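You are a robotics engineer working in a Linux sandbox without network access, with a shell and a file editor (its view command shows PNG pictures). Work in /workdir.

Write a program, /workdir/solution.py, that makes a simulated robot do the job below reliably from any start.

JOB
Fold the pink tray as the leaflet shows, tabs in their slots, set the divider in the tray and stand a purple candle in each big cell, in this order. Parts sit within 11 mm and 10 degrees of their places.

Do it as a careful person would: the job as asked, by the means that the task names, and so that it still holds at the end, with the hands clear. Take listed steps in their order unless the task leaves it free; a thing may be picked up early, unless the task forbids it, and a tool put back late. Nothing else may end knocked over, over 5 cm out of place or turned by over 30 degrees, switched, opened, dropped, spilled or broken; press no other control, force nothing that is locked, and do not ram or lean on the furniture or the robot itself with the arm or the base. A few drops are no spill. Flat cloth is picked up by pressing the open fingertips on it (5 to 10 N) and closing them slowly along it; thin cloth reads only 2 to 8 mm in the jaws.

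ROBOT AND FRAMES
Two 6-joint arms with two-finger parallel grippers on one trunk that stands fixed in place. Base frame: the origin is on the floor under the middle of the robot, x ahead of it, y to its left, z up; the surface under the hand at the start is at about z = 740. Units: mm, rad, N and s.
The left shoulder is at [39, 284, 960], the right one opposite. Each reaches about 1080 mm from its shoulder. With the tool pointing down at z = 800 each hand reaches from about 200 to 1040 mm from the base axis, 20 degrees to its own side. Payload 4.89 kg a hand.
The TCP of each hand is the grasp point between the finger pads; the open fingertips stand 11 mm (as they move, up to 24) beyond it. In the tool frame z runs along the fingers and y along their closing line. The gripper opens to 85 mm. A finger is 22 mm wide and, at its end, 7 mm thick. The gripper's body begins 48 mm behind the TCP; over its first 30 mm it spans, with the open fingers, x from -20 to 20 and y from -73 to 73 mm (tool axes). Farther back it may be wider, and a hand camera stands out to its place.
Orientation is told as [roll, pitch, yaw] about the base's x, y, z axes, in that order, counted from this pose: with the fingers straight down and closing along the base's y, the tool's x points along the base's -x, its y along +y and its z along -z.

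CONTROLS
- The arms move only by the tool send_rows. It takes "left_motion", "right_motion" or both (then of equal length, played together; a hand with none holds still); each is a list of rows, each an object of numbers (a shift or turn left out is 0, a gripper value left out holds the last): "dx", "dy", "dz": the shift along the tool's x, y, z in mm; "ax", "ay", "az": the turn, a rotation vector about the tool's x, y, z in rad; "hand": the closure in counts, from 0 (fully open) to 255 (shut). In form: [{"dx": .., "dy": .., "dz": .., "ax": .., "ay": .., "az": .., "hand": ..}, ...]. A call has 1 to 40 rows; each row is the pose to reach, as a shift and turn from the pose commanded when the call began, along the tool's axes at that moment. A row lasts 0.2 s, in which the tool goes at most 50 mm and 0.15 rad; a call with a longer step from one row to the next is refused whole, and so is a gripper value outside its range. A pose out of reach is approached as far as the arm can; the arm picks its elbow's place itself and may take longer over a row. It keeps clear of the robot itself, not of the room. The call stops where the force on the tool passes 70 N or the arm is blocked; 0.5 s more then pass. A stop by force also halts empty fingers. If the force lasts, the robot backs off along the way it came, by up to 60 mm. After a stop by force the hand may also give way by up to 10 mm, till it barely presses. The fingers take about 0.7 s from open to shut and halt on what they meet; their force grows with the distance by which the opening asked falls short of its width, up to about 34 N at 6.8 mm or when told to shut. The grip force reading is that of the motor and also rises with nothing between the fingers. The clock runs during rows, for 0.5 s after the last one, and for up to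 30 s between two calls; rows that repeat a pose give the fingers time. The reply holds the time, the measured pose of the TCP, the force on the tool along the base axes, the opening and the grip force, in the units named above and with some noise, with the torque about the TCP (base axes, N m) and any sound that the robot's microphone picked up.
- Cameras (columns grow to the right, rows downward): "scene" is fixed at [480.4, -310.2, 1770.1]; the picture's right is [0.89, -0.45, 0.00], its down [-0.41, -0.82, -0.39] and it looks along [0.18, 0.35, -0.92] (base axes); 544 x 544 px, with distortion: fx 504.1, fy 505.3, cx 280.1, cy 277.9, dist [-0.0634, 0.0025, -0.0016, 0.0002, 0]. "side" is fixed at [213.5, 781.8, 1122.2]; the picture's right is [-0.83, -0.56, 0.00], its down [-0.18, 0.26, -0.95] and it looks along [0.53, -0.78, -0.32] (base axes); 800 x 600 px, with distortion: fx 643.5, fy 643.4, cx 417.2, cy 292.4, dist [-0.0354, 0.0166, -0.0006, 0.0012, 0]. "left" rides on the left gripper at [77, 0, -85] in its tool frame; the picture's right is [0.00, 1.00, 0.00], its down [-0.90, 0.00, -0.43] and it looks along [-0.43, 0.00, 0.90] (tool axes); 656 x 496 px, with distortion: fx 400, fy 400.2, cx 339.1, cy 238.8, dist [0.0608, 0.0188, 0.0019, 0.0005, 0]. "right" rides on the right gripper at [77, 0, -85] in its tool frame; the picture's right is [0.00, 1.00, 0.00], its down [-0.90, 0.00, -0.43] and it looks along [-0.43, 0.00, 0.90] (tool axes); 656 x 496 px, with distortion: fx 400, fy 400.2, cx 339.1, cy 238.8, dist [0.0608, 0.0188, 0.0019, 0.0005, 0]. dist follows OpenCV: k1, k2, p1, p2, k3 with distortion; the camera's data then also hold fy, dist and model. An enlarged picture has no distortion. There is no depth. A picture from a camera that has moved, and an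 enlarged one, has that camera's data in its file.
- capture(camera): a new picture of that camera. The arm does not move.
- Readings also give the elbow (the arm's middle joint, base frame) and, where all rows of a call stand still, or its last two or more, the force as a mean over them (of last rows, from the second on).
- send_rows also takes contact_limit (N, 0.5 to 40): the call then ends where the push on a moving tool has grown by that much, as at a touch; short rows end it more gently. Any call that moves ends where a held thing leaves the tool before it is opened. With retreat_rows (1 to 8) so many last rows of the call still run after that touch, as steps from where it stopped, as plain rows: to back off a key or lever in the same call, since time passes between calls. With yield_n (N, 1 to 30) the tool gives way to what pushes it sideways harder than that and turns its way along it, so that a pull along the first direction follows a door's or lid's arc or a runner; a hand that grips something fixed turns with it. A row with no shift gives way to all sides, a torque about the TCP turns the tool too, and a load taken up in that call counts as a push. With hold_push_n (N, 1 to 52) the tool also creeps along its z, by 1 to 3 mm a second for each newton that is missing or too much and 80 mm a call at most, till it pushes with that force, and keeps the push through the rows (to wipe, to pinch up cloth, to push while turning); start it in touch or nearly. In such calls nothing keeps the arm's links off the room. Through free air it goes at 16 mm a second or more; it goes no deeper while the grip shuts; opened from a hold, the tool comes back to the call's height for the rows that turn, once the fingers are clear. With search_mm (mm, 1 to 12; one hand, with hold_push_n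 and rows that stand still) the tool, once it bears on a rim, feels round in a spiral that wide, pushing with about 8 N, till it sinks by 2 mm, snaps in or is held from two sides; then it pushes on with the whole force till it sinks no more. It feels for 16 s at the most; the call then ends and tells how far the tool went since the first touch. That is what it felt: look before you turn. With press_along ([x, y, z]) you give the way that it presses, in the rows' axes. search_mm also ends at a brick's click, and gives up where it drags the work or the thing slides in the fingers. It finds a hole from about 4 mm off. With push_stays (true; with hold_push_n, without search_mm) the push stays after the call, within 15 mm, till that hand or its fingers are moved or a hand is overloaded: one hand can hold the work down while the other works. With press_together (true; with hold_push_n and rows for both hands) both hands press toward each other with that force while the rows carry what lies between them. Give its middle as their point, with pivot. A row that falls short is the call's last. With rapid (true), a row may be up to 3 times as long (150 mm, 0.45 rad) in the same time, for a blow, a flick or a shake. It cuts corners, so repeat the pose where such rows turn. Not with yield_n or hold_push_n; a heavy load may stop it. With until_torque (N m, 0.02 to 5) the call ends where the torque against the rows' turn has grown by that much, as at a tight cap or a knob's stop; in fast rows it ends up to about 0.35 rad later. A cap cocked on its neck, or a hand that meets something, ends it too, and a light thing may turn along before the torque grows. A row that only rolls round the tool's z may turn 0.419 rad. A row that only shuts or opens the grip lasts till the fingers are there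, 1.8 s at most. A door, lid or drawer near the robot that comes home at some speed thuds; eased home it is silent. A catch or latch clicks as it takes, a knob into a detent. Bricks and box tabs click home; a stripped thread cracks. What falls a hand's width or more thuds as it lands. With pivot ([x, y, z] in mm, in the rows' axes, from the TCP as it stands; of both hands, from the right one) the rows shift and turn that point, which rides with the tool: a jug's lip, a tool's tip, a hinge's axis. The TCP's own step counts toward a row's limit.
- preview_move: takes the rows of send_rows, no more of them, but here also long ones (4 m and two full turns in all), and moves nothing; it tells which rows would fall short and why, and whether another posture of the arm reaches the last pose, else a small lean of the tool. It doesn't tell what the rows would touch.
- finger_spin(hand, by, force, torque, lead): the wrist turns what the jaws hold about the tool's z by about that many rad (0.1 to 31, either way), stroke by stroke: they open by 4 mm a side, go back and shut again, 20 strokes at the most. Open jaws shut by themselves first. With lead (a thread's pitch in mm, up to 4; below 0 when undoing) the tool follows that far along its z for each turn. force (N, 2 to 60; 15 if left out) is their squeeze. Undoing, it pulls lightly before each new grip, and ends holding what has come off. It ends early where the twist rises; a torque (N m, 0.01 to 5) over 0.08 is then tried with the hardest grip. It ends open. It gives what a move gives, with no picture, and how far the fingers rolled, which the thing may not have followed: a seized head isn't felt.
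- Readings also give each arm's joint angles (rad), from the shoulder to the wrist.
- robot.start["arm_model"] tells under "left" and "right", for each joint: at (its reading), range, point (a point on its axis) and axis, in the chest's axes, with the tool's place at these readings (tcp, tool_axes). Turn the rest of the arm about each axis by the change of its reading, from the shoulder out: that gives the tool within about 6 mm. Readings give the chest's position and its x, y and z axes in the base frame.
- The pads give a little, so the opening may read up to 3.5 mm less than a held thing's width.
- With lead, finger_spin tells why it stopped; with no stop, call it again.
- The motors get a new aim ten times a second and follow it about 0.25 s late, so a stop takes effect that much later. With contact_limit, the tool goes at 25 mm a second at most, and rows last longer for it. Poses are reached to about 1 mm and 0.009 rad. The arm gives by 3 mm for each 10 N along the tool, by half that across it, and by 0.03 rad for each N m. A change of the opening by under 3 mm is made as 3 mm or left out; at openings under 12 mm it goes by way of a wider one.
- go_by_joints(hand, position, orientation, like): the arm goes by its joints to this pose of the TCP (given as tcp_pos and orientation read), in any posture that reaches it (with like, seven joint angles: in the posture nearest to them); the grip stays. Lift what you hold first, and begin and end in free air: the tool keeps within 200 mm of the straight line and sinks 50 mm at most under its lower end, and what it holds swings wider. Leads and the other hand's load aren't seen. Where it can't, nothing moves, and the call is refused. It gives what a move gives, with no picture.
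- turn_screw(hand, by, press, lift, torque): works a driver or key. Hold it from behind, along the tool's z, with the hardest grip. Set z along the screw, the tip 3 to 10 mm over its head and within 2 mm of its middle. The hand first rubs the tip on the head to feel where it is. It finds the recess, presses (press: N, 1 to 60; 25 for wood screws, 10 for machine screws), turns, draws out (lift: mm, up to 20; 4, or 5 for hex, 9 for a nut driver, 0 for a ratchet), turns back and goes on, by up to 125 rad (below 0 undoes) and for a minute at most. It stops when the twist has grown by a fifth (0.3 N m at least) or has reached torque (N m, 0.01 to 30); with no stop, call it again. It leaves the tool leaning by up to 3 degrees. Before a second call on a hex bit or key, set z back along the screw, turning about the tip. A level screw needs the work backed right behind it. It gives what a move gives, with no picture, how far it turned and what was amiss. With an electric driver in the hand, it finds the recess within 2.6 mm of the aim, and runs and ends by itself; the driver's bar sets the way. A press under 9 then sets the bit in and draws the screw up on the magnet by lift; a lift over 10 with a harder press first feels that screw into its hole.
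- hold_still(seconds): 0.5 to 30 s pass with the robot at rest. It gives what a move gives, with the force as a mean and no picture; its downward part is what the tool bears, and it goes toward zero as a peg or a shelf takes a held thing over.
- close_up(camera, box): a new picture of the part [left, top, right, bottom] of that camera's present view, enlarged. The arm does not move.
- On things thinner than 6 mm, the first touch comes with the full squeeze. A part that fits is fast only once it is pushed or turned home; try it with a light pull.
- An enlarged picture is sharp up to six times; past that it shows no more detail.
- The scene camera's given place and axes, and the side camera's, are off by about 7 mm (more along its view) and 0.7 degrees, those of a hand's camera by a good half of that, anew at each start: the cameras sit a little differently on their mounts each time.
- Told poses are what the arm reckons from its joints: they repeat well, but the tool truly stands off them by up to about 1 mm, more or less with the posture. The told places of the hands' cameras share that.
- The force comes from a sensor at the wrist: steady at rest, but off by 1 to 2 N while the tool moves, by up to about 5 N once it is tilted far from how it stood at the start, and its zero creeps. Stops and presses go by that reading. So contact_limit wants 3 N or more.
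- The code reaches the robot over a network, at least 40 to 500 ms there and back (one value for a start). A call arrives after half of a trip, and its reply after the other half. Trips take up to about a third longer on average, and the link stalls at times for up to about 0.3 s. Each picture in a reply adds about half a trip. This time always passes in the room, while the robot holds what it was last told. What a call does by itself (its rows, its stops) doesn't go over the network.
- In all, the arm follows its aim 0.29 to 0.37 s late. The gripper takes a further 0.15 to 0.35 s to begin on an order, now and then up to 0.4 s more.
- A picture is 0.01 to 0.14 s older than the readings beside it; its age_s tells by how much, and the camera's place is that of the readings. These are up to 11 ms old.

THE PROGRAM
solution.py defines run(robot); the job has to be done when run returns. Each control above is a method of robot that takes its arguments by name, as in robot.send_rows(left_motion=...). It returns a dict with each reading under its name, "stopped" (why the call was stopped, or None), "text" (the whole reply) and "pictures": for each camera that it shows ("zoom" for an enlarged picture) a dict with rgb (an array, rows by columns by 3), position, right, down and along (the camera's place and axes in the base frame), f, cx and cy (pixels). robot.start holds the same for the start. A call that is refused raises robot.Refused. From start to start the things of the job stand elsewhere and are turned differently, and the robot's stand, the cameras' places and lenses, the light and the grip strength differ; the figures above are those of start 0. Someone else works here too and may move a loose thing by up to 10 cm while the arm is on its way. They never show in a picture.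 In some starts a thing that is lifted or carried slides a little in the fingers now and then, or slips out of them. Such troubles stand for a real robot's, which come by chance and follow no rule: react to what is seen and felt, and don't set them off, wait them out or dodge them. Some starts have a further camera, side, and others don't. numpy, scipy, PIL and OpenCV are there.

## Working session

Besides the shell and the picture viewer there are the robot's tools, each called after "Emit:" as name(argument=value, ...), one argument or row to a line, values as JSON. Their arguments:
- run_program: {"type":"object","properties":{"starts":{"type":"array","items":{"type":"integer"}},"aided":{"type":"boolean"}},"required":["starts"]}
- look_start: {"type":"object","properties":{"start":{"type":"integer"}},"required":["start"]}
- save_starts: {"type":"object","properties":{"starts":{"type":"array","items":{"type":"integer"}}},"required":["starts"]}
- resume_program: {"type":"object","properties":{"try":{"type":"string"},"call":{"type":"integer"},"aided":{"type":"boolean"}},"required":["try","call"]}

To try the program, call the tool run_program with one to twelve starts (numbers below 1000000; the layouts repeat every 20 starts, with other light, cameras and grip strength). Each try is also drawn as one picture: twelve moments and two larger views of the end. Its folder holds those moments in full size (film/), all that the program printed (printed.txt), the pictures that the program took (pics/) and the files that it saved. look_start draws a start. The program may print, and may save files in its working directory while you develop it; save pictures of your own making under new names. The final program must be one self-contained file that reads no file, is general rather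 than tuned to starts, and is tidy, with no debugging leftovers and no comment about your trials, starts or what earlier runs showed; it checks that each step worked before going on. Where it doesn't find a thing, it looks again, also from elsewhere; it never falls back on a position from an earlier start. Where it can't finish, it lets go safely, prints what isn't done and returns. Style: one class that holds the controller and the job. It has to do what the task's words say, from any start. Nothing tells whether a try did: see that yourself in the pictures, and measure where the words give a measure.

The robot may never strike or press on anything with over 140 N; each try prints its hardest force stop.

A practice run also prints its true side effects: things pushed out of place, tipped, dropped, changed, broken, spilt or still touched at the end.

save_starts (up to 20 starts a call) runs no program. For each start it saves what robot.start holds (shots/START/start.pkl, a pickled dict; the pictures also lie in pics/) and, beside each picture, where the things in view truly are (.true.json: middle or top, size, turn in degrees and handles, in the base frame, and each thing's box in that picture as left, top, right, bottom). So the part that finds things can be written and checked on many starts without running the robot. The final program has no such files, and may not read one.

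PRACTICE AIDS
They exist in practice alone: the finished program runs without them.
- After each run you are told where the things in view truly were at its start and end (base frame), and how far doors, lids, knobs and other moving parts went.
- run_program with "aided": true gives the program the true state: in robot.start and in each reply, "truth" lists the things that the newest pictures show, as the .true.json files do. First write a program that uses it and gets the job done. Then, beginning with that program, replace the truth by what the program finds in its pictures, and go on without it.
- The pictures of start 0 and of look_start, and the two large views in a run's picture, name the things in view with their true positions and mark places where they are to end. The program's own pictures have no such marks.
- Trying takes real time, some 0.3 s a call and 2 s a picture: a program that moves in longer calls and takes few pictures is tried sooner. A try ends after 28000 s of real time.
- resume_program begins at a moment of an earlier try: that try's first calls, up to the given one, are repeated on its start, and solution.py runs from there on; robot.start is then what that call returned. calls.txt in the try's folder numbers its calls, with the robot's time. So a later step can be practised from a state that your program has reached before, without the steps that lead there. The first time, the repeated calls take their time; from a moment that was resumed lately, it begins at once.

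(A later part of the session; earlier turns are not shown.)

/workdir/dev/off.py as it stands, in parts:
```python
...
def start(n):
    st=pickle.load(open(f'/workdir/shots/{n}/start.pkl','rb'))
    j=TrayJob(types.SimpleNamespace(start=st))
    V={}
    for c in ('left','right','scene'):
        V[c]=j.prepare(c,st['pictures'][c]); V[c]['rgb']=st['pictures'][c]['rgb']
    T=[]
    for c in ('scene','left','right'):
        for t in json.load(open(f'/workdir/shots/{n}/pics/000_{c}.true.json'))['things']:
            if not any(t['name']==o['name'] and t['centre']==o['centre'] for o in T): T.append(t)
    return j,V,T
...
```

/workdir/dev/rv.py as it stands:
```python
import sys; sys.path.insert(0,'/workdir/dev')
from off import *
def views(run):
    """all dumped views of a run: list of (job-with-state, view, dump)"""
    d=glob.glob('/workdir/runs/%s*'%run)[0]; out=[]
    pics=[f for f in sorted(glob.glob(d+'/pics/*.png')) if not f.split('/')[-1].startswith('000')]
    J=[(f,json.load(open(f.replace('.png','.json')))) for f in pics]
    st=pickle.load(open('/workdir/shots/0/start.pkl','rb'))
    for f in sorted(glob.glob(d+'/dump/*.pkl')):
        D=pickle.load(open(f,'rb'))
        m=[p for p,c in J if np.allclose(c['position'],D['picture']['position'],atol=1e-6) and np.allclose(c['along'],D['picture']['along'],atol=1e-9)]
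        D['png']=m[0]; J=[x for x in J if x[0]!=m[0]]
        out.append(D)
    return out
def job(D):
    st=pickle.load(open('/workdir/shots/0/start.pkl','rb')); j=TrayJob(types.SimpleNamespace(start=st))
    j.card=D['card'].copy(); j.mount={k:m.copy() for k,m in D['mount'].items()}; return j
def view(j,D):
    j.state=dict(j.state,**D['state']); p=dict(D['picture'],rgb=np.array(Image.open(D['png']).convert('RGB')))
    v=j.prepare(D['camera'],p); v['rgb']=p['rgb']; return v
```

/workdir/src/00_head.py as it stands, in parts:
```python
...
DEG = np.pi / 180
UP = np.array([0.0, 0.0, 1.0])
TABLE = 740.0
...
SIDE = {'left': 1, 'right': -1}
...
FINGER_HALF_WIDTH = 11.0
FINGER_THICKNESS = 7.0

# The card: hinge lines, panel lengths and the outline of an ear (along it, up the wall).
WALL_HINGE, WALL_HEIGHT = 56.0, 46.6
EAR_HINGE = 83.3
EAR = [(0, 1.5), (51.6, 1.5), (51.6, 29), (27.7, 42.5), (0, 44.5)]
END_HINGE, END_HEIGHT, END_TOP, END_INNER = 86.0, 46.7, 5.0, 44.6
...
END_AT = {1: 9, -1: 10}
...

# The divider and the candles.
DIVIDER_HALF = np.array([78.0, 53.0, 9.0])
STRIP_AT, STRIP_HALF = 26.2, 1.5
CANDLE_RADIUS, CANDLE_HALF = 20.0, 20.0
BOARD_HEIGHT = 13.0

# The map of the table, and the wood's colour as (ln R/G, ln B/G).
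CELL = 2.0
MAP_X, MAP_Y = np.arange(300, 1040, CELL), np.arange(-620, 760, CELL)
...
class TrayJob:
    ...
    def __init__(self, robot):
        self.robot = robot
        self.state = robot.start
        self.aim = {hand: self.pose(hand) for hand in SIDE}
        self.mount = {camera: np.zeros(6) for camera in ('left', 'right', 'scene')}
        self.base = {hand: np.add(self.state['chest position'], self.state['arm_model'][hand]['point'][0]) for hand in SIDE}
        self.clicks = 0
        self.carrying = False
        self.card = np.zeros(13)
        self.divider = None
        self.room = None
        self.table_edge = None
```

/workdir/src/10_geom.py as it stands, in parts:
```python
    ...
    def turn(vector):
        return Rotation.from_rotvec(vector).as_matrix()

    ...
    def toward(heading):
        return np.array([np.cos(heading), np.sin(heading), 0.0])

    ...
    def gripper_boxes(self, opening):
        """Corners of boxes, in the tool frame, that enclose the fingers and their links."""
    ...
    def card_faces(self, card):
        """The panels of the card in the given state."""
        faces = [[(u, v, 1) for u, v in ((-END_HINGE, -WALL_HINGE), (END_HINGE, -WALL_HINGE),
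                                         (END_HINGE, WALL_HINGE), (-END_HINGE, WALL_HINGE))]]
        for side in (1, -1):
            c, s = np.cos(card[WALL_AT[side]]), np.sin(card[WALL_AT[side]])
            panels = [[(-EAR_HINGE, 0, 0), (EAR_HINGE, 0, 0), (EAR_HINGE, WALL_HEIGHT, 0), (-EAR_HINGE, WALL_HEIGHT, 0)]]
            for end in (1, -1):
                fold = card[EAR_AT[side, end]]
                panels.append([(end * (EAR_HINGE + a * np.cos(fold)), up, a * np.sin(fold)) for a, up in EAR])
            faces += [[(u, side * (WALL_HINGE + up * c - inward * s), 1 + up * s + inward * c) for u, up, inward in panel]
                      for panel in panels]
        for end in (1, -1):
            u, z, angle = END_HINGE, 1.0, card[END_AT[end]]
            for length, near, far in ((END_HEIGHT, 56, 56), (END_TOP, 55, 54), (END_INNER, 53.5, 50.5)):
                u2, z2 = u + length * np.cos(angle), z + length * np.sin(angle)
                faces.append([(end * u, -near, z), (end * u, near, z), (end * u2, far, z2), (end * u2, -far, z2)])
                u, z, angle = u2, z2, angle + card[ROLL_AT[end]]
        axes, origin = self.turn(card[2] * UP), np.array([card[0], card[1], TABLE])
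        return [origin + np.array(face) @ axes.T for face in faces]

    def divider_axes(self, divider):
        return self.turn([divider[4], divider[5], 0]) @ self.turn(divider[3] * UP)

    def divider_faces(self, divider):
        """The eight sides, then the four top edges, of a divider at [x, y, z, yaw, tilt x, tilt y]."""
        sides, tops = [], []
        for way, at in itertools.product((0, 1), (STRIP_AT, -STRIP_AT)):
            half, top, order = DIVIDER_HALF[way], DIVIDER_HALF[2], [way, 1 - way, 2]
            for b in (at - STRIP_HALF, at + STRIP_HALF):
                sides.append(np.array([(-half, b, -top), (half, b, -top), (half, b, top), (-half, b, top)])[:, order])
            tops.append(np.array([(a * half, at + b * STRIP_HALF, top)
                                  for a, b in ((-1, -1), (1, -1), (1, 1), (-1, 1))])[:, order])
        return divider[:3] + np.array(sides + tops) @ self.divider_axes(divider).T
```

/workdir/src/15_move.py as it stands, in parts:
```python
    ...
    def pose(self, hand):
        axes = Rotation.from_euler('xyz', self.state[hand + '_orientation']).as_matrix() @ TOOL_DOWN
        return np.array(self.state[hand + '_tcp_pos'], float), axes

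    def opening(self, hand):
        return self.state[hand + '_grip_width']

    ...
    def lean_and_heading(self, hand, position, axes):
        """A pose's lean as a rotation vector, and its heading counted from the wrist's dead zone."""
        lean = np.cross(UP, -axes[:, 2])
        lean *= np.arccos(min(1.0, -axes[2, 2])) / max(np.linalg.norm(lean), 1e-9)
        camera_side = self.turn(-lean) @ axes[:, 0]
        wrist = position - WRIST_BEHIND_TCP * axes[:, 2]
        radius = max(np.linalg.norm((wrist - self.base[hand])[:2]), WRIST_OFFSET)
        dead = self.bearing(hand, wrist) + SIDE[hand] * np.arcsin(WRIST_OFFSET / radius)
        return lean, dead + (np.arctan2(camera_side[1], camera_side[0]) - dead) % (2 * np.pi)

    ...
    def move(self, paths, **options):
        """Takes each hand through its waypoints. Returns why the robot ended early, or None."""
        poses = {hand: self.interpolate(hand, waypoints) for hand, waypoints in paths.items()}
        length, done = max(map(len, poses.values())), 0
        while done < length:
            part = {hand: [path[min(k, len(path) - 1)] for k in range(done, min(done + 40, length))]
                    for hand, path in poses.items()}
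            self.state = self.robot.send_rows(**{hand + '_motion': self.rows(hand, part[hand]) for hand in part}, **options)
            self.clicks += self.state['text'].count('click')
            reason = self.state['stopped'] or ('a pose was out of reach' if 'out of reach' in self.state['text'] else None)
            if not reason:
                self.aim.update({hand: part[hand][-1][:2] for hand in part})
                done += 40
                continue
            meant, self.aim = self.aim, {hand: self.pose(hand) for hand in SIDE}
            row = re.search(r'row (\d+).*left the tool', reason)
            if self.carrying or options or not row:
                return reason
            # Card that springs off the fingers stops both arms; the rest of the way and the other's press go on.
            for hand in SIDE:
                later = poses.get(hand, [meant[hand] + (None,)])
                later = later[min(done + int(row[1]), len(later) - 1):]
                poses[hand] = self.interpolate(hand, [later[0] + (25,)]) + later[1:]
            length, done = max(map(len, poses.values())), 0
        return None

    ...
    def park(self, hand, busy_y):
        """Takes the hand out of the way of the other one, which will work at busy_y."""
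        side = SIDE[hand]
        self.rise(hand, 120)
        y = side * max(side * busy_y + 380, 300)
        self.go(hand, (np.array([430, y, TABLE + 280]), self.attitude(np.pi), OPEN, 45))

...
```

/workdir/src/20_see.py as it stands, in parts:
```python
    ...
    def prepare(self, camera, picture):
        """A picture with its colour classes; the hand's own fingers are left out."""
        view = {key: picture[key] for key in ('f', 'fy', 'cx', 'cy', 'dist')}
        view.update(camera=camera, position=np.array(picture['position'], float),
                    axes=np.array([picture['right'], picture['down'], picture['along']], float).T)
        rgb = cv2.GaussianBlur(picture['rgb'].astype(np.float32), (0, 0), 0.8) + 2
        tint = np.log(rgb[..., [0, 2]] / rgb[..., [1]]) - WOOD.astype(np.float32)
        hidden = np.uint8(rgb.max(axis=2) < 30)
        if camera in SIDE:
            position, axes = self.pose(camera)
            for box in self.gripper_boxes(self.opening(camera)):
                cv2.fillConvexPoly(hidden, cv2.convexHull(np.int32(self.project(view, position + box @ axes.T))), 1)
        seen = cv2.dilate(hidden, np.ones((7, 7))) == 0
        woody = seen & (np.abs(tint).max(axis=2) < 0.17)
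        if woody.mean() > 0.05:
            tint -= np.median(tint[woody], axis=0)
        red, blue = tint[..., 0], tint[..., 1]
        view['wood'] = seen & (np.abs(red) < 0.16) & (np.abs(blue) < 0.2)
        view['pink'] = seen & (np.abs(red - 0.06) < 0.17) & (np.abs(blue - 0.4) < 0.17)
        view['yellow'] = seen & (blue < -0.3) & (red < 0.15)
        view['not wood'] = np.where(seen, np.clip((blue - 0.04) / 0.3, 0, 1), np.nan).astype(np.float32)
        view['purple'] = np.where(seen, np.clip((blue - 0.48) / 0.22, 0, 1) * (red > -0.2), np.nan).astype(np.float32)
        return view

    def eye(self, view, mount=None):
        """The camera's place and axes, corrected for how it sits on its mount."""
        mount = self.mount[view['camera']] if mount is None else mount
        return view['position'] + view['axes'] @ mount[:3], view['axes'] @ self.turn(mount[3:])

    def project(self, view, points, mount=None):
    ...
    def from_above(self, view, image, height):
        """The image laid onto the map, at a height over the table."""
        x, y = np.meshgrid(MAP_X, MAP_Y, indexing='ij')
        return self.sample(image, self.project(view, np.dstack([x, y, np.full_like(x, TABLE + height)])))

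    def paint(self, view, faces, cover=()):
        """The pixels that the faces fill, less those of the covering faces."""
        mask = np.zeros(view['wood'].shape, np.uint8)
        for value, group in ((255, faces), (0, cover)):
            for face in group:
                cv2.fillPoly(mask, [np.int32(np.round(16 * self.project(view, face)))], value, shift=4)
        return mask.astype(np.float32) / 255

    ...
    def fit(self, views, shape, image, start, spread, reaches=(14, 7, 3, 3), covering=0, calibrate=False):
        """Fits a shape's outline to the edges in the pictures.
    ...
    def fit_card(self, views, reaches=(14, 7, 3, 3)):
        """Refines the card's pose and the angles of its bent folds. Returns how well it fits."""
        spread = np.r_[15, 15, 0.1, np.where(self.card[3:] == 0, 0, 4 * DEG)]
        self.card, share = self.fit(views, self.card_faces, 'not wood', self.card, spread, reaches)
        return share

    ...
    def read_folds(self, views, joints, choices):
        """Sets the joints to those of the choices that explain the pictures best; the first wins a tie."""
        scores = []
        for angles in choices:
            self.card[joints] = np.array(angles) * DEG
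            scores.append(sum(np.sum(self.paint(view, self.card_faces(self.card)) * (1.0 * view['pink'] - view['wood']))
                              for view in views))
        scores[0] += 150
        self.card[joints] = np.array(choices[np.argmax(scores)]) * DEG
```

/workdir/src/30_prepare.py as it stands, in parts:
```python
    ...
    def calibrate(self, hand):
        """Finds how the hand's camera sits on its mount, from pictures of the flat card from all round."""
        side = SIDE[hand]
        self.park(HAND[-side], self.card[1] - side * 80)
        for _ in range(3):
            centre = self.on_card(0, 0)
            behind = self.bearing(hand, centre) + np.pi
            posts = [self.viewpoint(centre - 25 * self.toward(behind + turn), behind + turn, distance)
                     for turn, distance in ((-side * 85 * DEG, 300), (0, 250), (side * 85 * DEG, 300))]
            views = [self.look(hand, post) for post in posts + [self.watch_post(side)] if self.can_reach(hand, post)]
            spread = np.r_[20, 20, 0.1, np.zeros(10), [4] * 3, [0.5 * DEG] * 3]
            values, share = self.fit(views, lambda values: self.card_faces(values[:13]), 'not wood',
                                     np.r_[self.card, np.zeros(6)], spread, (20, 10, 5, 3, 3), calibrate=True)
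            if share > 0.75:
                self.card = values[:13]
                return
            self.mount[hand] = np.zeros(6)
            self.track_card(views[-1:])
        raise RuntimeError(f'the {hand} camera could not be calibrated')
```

View /tmp/sheet.png

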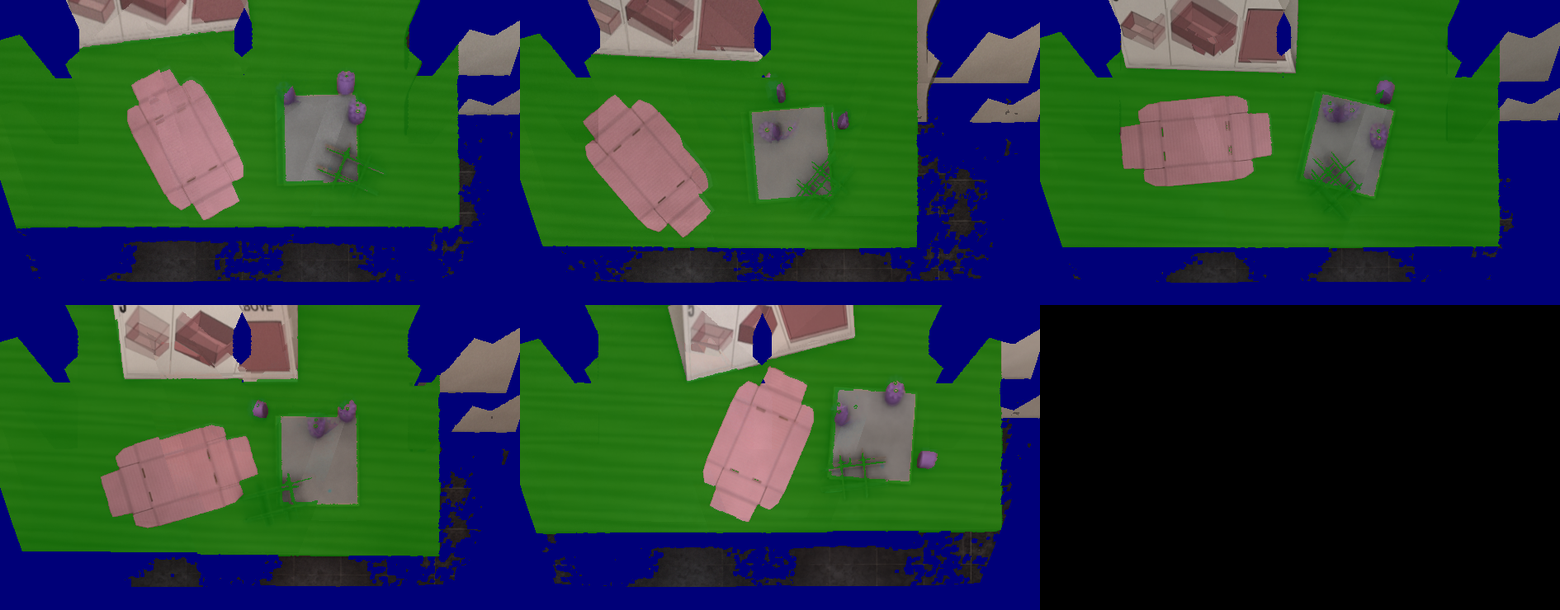

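```bash
cd /workdir; cp -r src /tmp/src_ctx3; python - <<'E'
import re
def sub(f,a,b):
    s=open(f).read(); assert a in s,(f,a); open(f,'w').write(s.replace(a,b,1))
h='src/00_head.py'
sub(h,"""# The divider and the candles.
DIVIDER_HALF = np.array([78.0, 53.0, 9.0])
STRIP_AT, STRIP_HALF = 26.2, 1.5
CANDLE_RADIUS, CANDLE_HALF = 20.0, 20.0
BOARD_HEIGHT = 13.0
""","""# The finished tray, the divider and the board.
FLOOR, RIM = 2.0, 49.0
CELLS = (53.5, 0.0, -53.5)
DIVIDER_HALF = np.array([78.0, 53.0, 9.0])
STRIP_AT, STRIP_HALF = 26.2, 1.5
BOARD_HEIGHT = 13.0

# A candle, from its middle: the outline as (height, radius), its foot and the blossom's yellow heart.
CANDLE = [(-13.5, 18.3), (13.5, 19.5), (17.0, 17.5)]
CANDLE_WIDTH, CANDLE_FOOT, CANDLE_HEART = 39.0, 15.0, 17.0
""")
sub(h,"FINGER_THICKNESS = 7.0\n","""FINGER_THICKNESS = 7.0
# Boxes (x, y and z ranges in the tool frame) round the gripper's body, the wrist and the camera.
HAND_BOXES = [((-20, 20), (-73, 73), (-78, -48)), ((-38, 38), (-45, 45), (-160, -78)),
              ((-55, 55), (-55, 55), (-300, -160)), ((50, 102), (-30, 30), (-115, -68))]
UPRIGHT_REACH = 890.0
""")
sub(h,"""        self.carrying = False
        self.card = np.zeros(13)
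        self.divider = None
        self.room = None
""","""        self.carrier = None
        self.card = np.zeros(13)
        self.slack = np.zeros(13)
        self.divider = None
        self.divider_offset = None
        self.candles = []
        self.room = None
        self.relief = None
""")
sub(h,"{camera: np.zeros(6) for camera in ('left', 'right', 'scene')}","{hand: np.zeros(6) for hand in SIDE}")
g='src/10_geom.py'
sub(g,"side * (WALL_HINGE + up * c - inward * s)","side * (WALL_HINGE + up * c + (1 - inward) * s)")
sub(g,"u, z, angle = END_HINGE, 1.0, card[END_AT[end]]","u, z, angle = END_HINGE + np.sin(card[END_AT[end]]), 1.0, card[END_AT[end]]")
sub(g,"""    def divider_axes(self, divider):
        return self.turn([divider[4], divider[5], 0]) @ self.turn(divider[3] * UP)
""","""    # The pose of a loose thing is [x, y, z, yaw, tilt about x, tilt about y].

    def axes_of(self, thing):
        return self.turn([thing[4], thing[5], 0]) @ self.turn(thing[3] * UP)

    def as_pose(self, middle, axes):
        tilt = self.tilt_onto(axes[:, 2])
        along = self.turn(-tilt) @ axes[:, 0]
        return np.r_[middle, np.arctan2(along[1], along[0]), tilt[:2]]

    @staticmethod
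    def tilt_onto(axis):
        \"\"\"The rotation vector that takes the upright onto the axis.\"\"\"
        tilt = np.cross(UP, axis)
        return tilt * np.arccos(np.clip(axis[2], -1, 1)) / max(np.linalg.norm(tilt), 1e-9)

    def candle_faces(self, candle):
        around = np.linspace(0, 2 * np.pi, 20, endpoint=False)
        rings = [candle[:3] + np.c_[radius * np.cos(around), radius * np.sin(around), np.full(20, height)] @ self.axes_of(candle).T
                 for height, radius in CANDLE]
        return [rings[0], rings[-1]] + [np.array([a[k - 1], a[k], b[k], b[k - 1]])
                                        for a, b in zip(rings, rings[1:]) for k in range(20)]
""")
sub(g,'"""The eight sides, then the four top edges, of a divider at [x, y, z, yaw, tilt x, tilt y]."""','"""The eight sides, then the four top edges, of the divider\'s strips."""')
sub(g,"self.divider_axes(divider)","self.axes_of(divider)")
m='src/15_move.py'
sub(m,"""        lean = np.cross(UP, -axes[:, 2])
        lean *= np.arccos(min(1.0, -axes[2, 2])) / max(np.linalg.norm(lean), 1e-9)
""","""        lean = self.tilt_onto(-axes[:, 2])
""")
sub(m,"""            if self.carrying or options or not row:
                return reason
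""","""            if self.carrier and 'left the tool' in reason:
                self.carrier = None
                raise RuntimeError('it slipped out of the fingers')
            if options or not row:
                return reason
""")
sub(m,"y = side * max(side * busy_y + 380, 300)","y = side * np.clip(side * busy_y + 380, 300, 660)")
s='src/20_see.py'
sub(s,"""        if camera in SIDE:
            position, axes = self.pose(camera)
            for box in self.gripper_boxes(self.opening(camera)):
                cv2.fillConvexPoly(hidden, cv2.convexHull(np.int32(self.project(view, position + box @ axes.T))), 1)
""","""        position, axes = self.pose(camera)
        for box in self.gripper_boxes(self.opening(camera)):
            cv2.fillConvexPoly(hidden, cv2.convexHull(np.int32(self.project(view, position + box @ axes.T))), 1)
""")
sub(s,"view['pink'] = seen & (np.abs(red - 0.06) < 0.17) & (np.abs(blue - 0.4) < 0.17)","view['pink'] = seen & (np.abs(red - 0.2) < 0.3) & (np.abs(blue - 0.39) < 0.16)")
sub(s,"""        view['purple'] =""","""        foreign = cv2.morphologyEx(np.uint8((red < -0.14) & (blue > 0.15) | (blue > 0.6)), cv2.MORPH_OPEN, np.ones((5, 5)))
        view['card'] = np.where(foreign, np.nan, view['not wood'])
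        view['purple'] =""")
sub(s,"""        spread = np.r_[15, 15, 0.1, np.where(self.card[3:] == 0, 0, 4 * DEG)]
        self.card, share = self.fit(views, self.card_faces, 'not wood', self.card, spread, reaches)
""","""        self.card, share = self.fit(views, self.card_faces, 'card', self.card, np.r_[15, 15, 0.1, self.slack[3:]], reaches)
""")
sub(s,"""        self.card[joints] = np.array(choices[np.argmax(scores)]) * DEG
""","""        self.card[joints] = np.array(choices[np.argmax(scores)]) * DEG
        self.slack[joints] = (5 if np.argmax(scores) == 0 else 10) * DEG * self.card[joints].any()

    def search_candles(self, views):
        \"\"\"The rough middles of the candles: the places that the pictures agree to be purple.\"\"\"
        height = BOARD_HEIGHT + CANDLE_FOOT - 2
        layers = np.array([self.from_above(view, view['purple'], height) for view in views])
        purple = np.uint8(np.nansum(layers, axis=0) > 0.45 * np.isfinite(layers).sum(axis=0))
        depth = CELL * ndimage.distance_transform_edt(cv2.morphologyEx(purple, cv2.MORPH_CLOSE, np.ones((5, 5))))
        depth, middles = cv2.GaussianBlur(depth, (0, 0), 1.5) * (self.relief < RIM + 10), []
        while depth.max() > 7:
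            i, j = np.unravel_index(np.argmax(depth), depth.shape)
            middles.append(np.array([MAP_X[i], MAP_Y[j], TABLE + height]))
            cv2.circle(depth, (int(j), int(i)), int(33 / CELL), 0, -1)
        return middles

    def heart_seen(self, view, middle):
        \"\"\"The pixel of the yellow heart of the candle at that place, or None.\"\"\"
        pixels = np.argwhere(view['yellow'])[:, ::-1]
        size = view['f'] * 24 / np.linalg.norm(middle - self.eye(view)[0])
        pixels = pixels[np.linalg.norm(pixels - self.project(view, middle), axis=1) < size]
        return pixels.mean(axis=0) if len(pixels) > 0.004 * size ** 2 else None

    def heart_doubt(self, views, candle):
        \"\"\"How much the yellow in the pictures speaks against that pose, from 0 to 1.\"\"\"
        axis, doubts = self.axes_of(candle)[:, 2], []
        for view in views:
            sight = self.eye(view)[0] - candle[:3]
            facing, pixel = axis @ sight / np.linalg.norm(sight), self.heart_seen(view, candle[:3])
            if pixel is None:
                doubts.append(facing / 0.35)
            else:
                off = np.linalg.norm(self.project(view, candle[:3] + CANDLE_HEART * axis) - pixel) * np.linalg.norm(sight) / view['f']
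                doubts.append(max(off / 12, -facing / 0.2))
        return np.mean(np.clip(doubts, 0, 1))

    def fit_candle(self, views, guess, spread=(6, 6, 6, 0, 0.3, 0.3), reaches=(12, 6, 3, 3)):
        candle, share = self.fit(views, self.candle_faces, 'purple', guess, spread, reaches)
        return candle, share - self.heart_doubt(views, candle)

    def find_candle(self, views, middle):
        \"\"\"The pose of the candle near that place, standing, leaning or lying, and how well it fits.\"\"\"
        middle = self.fit_candle(views, np.r_[middle, 0, 0, 0], (10, 10, 10, 0, 0, 0), (25, 15))[0][:3]
        tilts = [(0, 0)] + list(itertools.product((30, 60, 90, 125, 165), range(0, 360, 20)))
        guesses = [np.r_[middle, 0, tilt * DEG * self.toward((heading + 90) * DEG)[:2]] for tilt, heading in tilts]

        def mismatch(guess):
            masks = [(self.paint(view, self.candle_faces(guess)), np.nan_to_num(view['purple'], nan=0.5)) for view in views]
            return self.heart_doubt(views, guess) - 4 * np.mean([np.sum(mask * purple) / mask.sum() for mask, purple in masks])

        return max((self.fit_candle(views, guess) for guess in sorted(guesses, key=mismatch)[:5]), key=lambda fit: fit[1])
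""")
p='src/30_prepare.py'
sub(p,"self.card_faces(values[:13]), 'not wood',","self.card_faces(values[:13]), 'card',")
E
cat > /tmp/a.py <<'E'
import sys; sys.path.insert(0,'/workdir/dev')
from rv import *
for r,k0 in (('029_start0',10),('029_start19',10),('029_start13',7)):
    V=views(r)
    j=job(V[-1]); j.relief=np.zeros((len(MAP_X),len(MAP_Y)))
    print(r,[c[:2] for c in j.search_candles([view(j,D) for D in V[:4]])])
    for k in range(k0,len(V),2):
        vs=[view(j,D) for D in V[k:k+2]]
        T=min([t for t in V[k]['truth'] if t['name']=='blossom candle'],key=lambda t:np.linalg.norm(j.project(vs[0],np.array(t['centre']))-[339,238]))
        t0=time.time()
        m=min(j.search_candles(vs),key=lambda c:np.linalg.norm(c-T['centre']))
        c,sh=j.find_candle(vs,m)
        print(k,T['tilt'],m-T['centre'],c[:3]+5*j.axes_of(c)[:,2]-T['centre'],'tilt %.1f h %.0f'%(np.hypot(*c[4:6])/DEG,np.arctan2(-c[4],c[5])/DEG),'%.2f'%sh,'%.2fs'%(time.time()-t0))
E
sed -i "s/for c in ('left','right','scene'):/for c in ('left','right'):/" dev/off.py; python /tmp/a.py
```

```text
029_start0 [array([ 752., -224.]), array([800., -60.]), array([ 822., -200.])]
10 0 [ 4.  0. -7.] [ 0.3 -0.2  0.7] tilt 0.7 h -36 0.94 1.35s
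12 29 [-2.  0.  0.] [-0.1 -0.1  0.2] tilt 28.5 h 1 0.85 1.27s
14 0 [ 3.  0. -7.] [ 0.2 -0.2  0.4] tilt 0.9 h -50 0.89 1.38s
029_start19 [array([776.,   6.]), array([ 734., -130.]), array([ 776., -200.])]
10 88 [-1. -4.  7.] [ 0.7 -0.8  1.4] tilt 85.9 h 76 0.90 1.44s
12 0 [ 4.  0. -7.] [-0.  -0.5  0.8] tilt 0.6 h -33 0.92 1.53s
14 0 [ 3.  0. -7.] [ 0.4 -0.8  0.6] tilt 0.3 h 39 0.91 1.64s
029_start13 [array([746., -74.]), array([ 690., -180.]), array([ 792., -194.])]
7 0 [ 1.  2. -7.] [-1.   1.1 -4.7] tilt 13.1 h 41 0.34 1.97s
9 0 [ 0.  1. -7.] [-0.   1.9 -6.5] tilt 5.8 h -65 0.29 1.92s
11 88 [-5.  3.  7.] [ 0.   1.6 -6.8] tilt 90.2 h -12 0.52 1.67s
```

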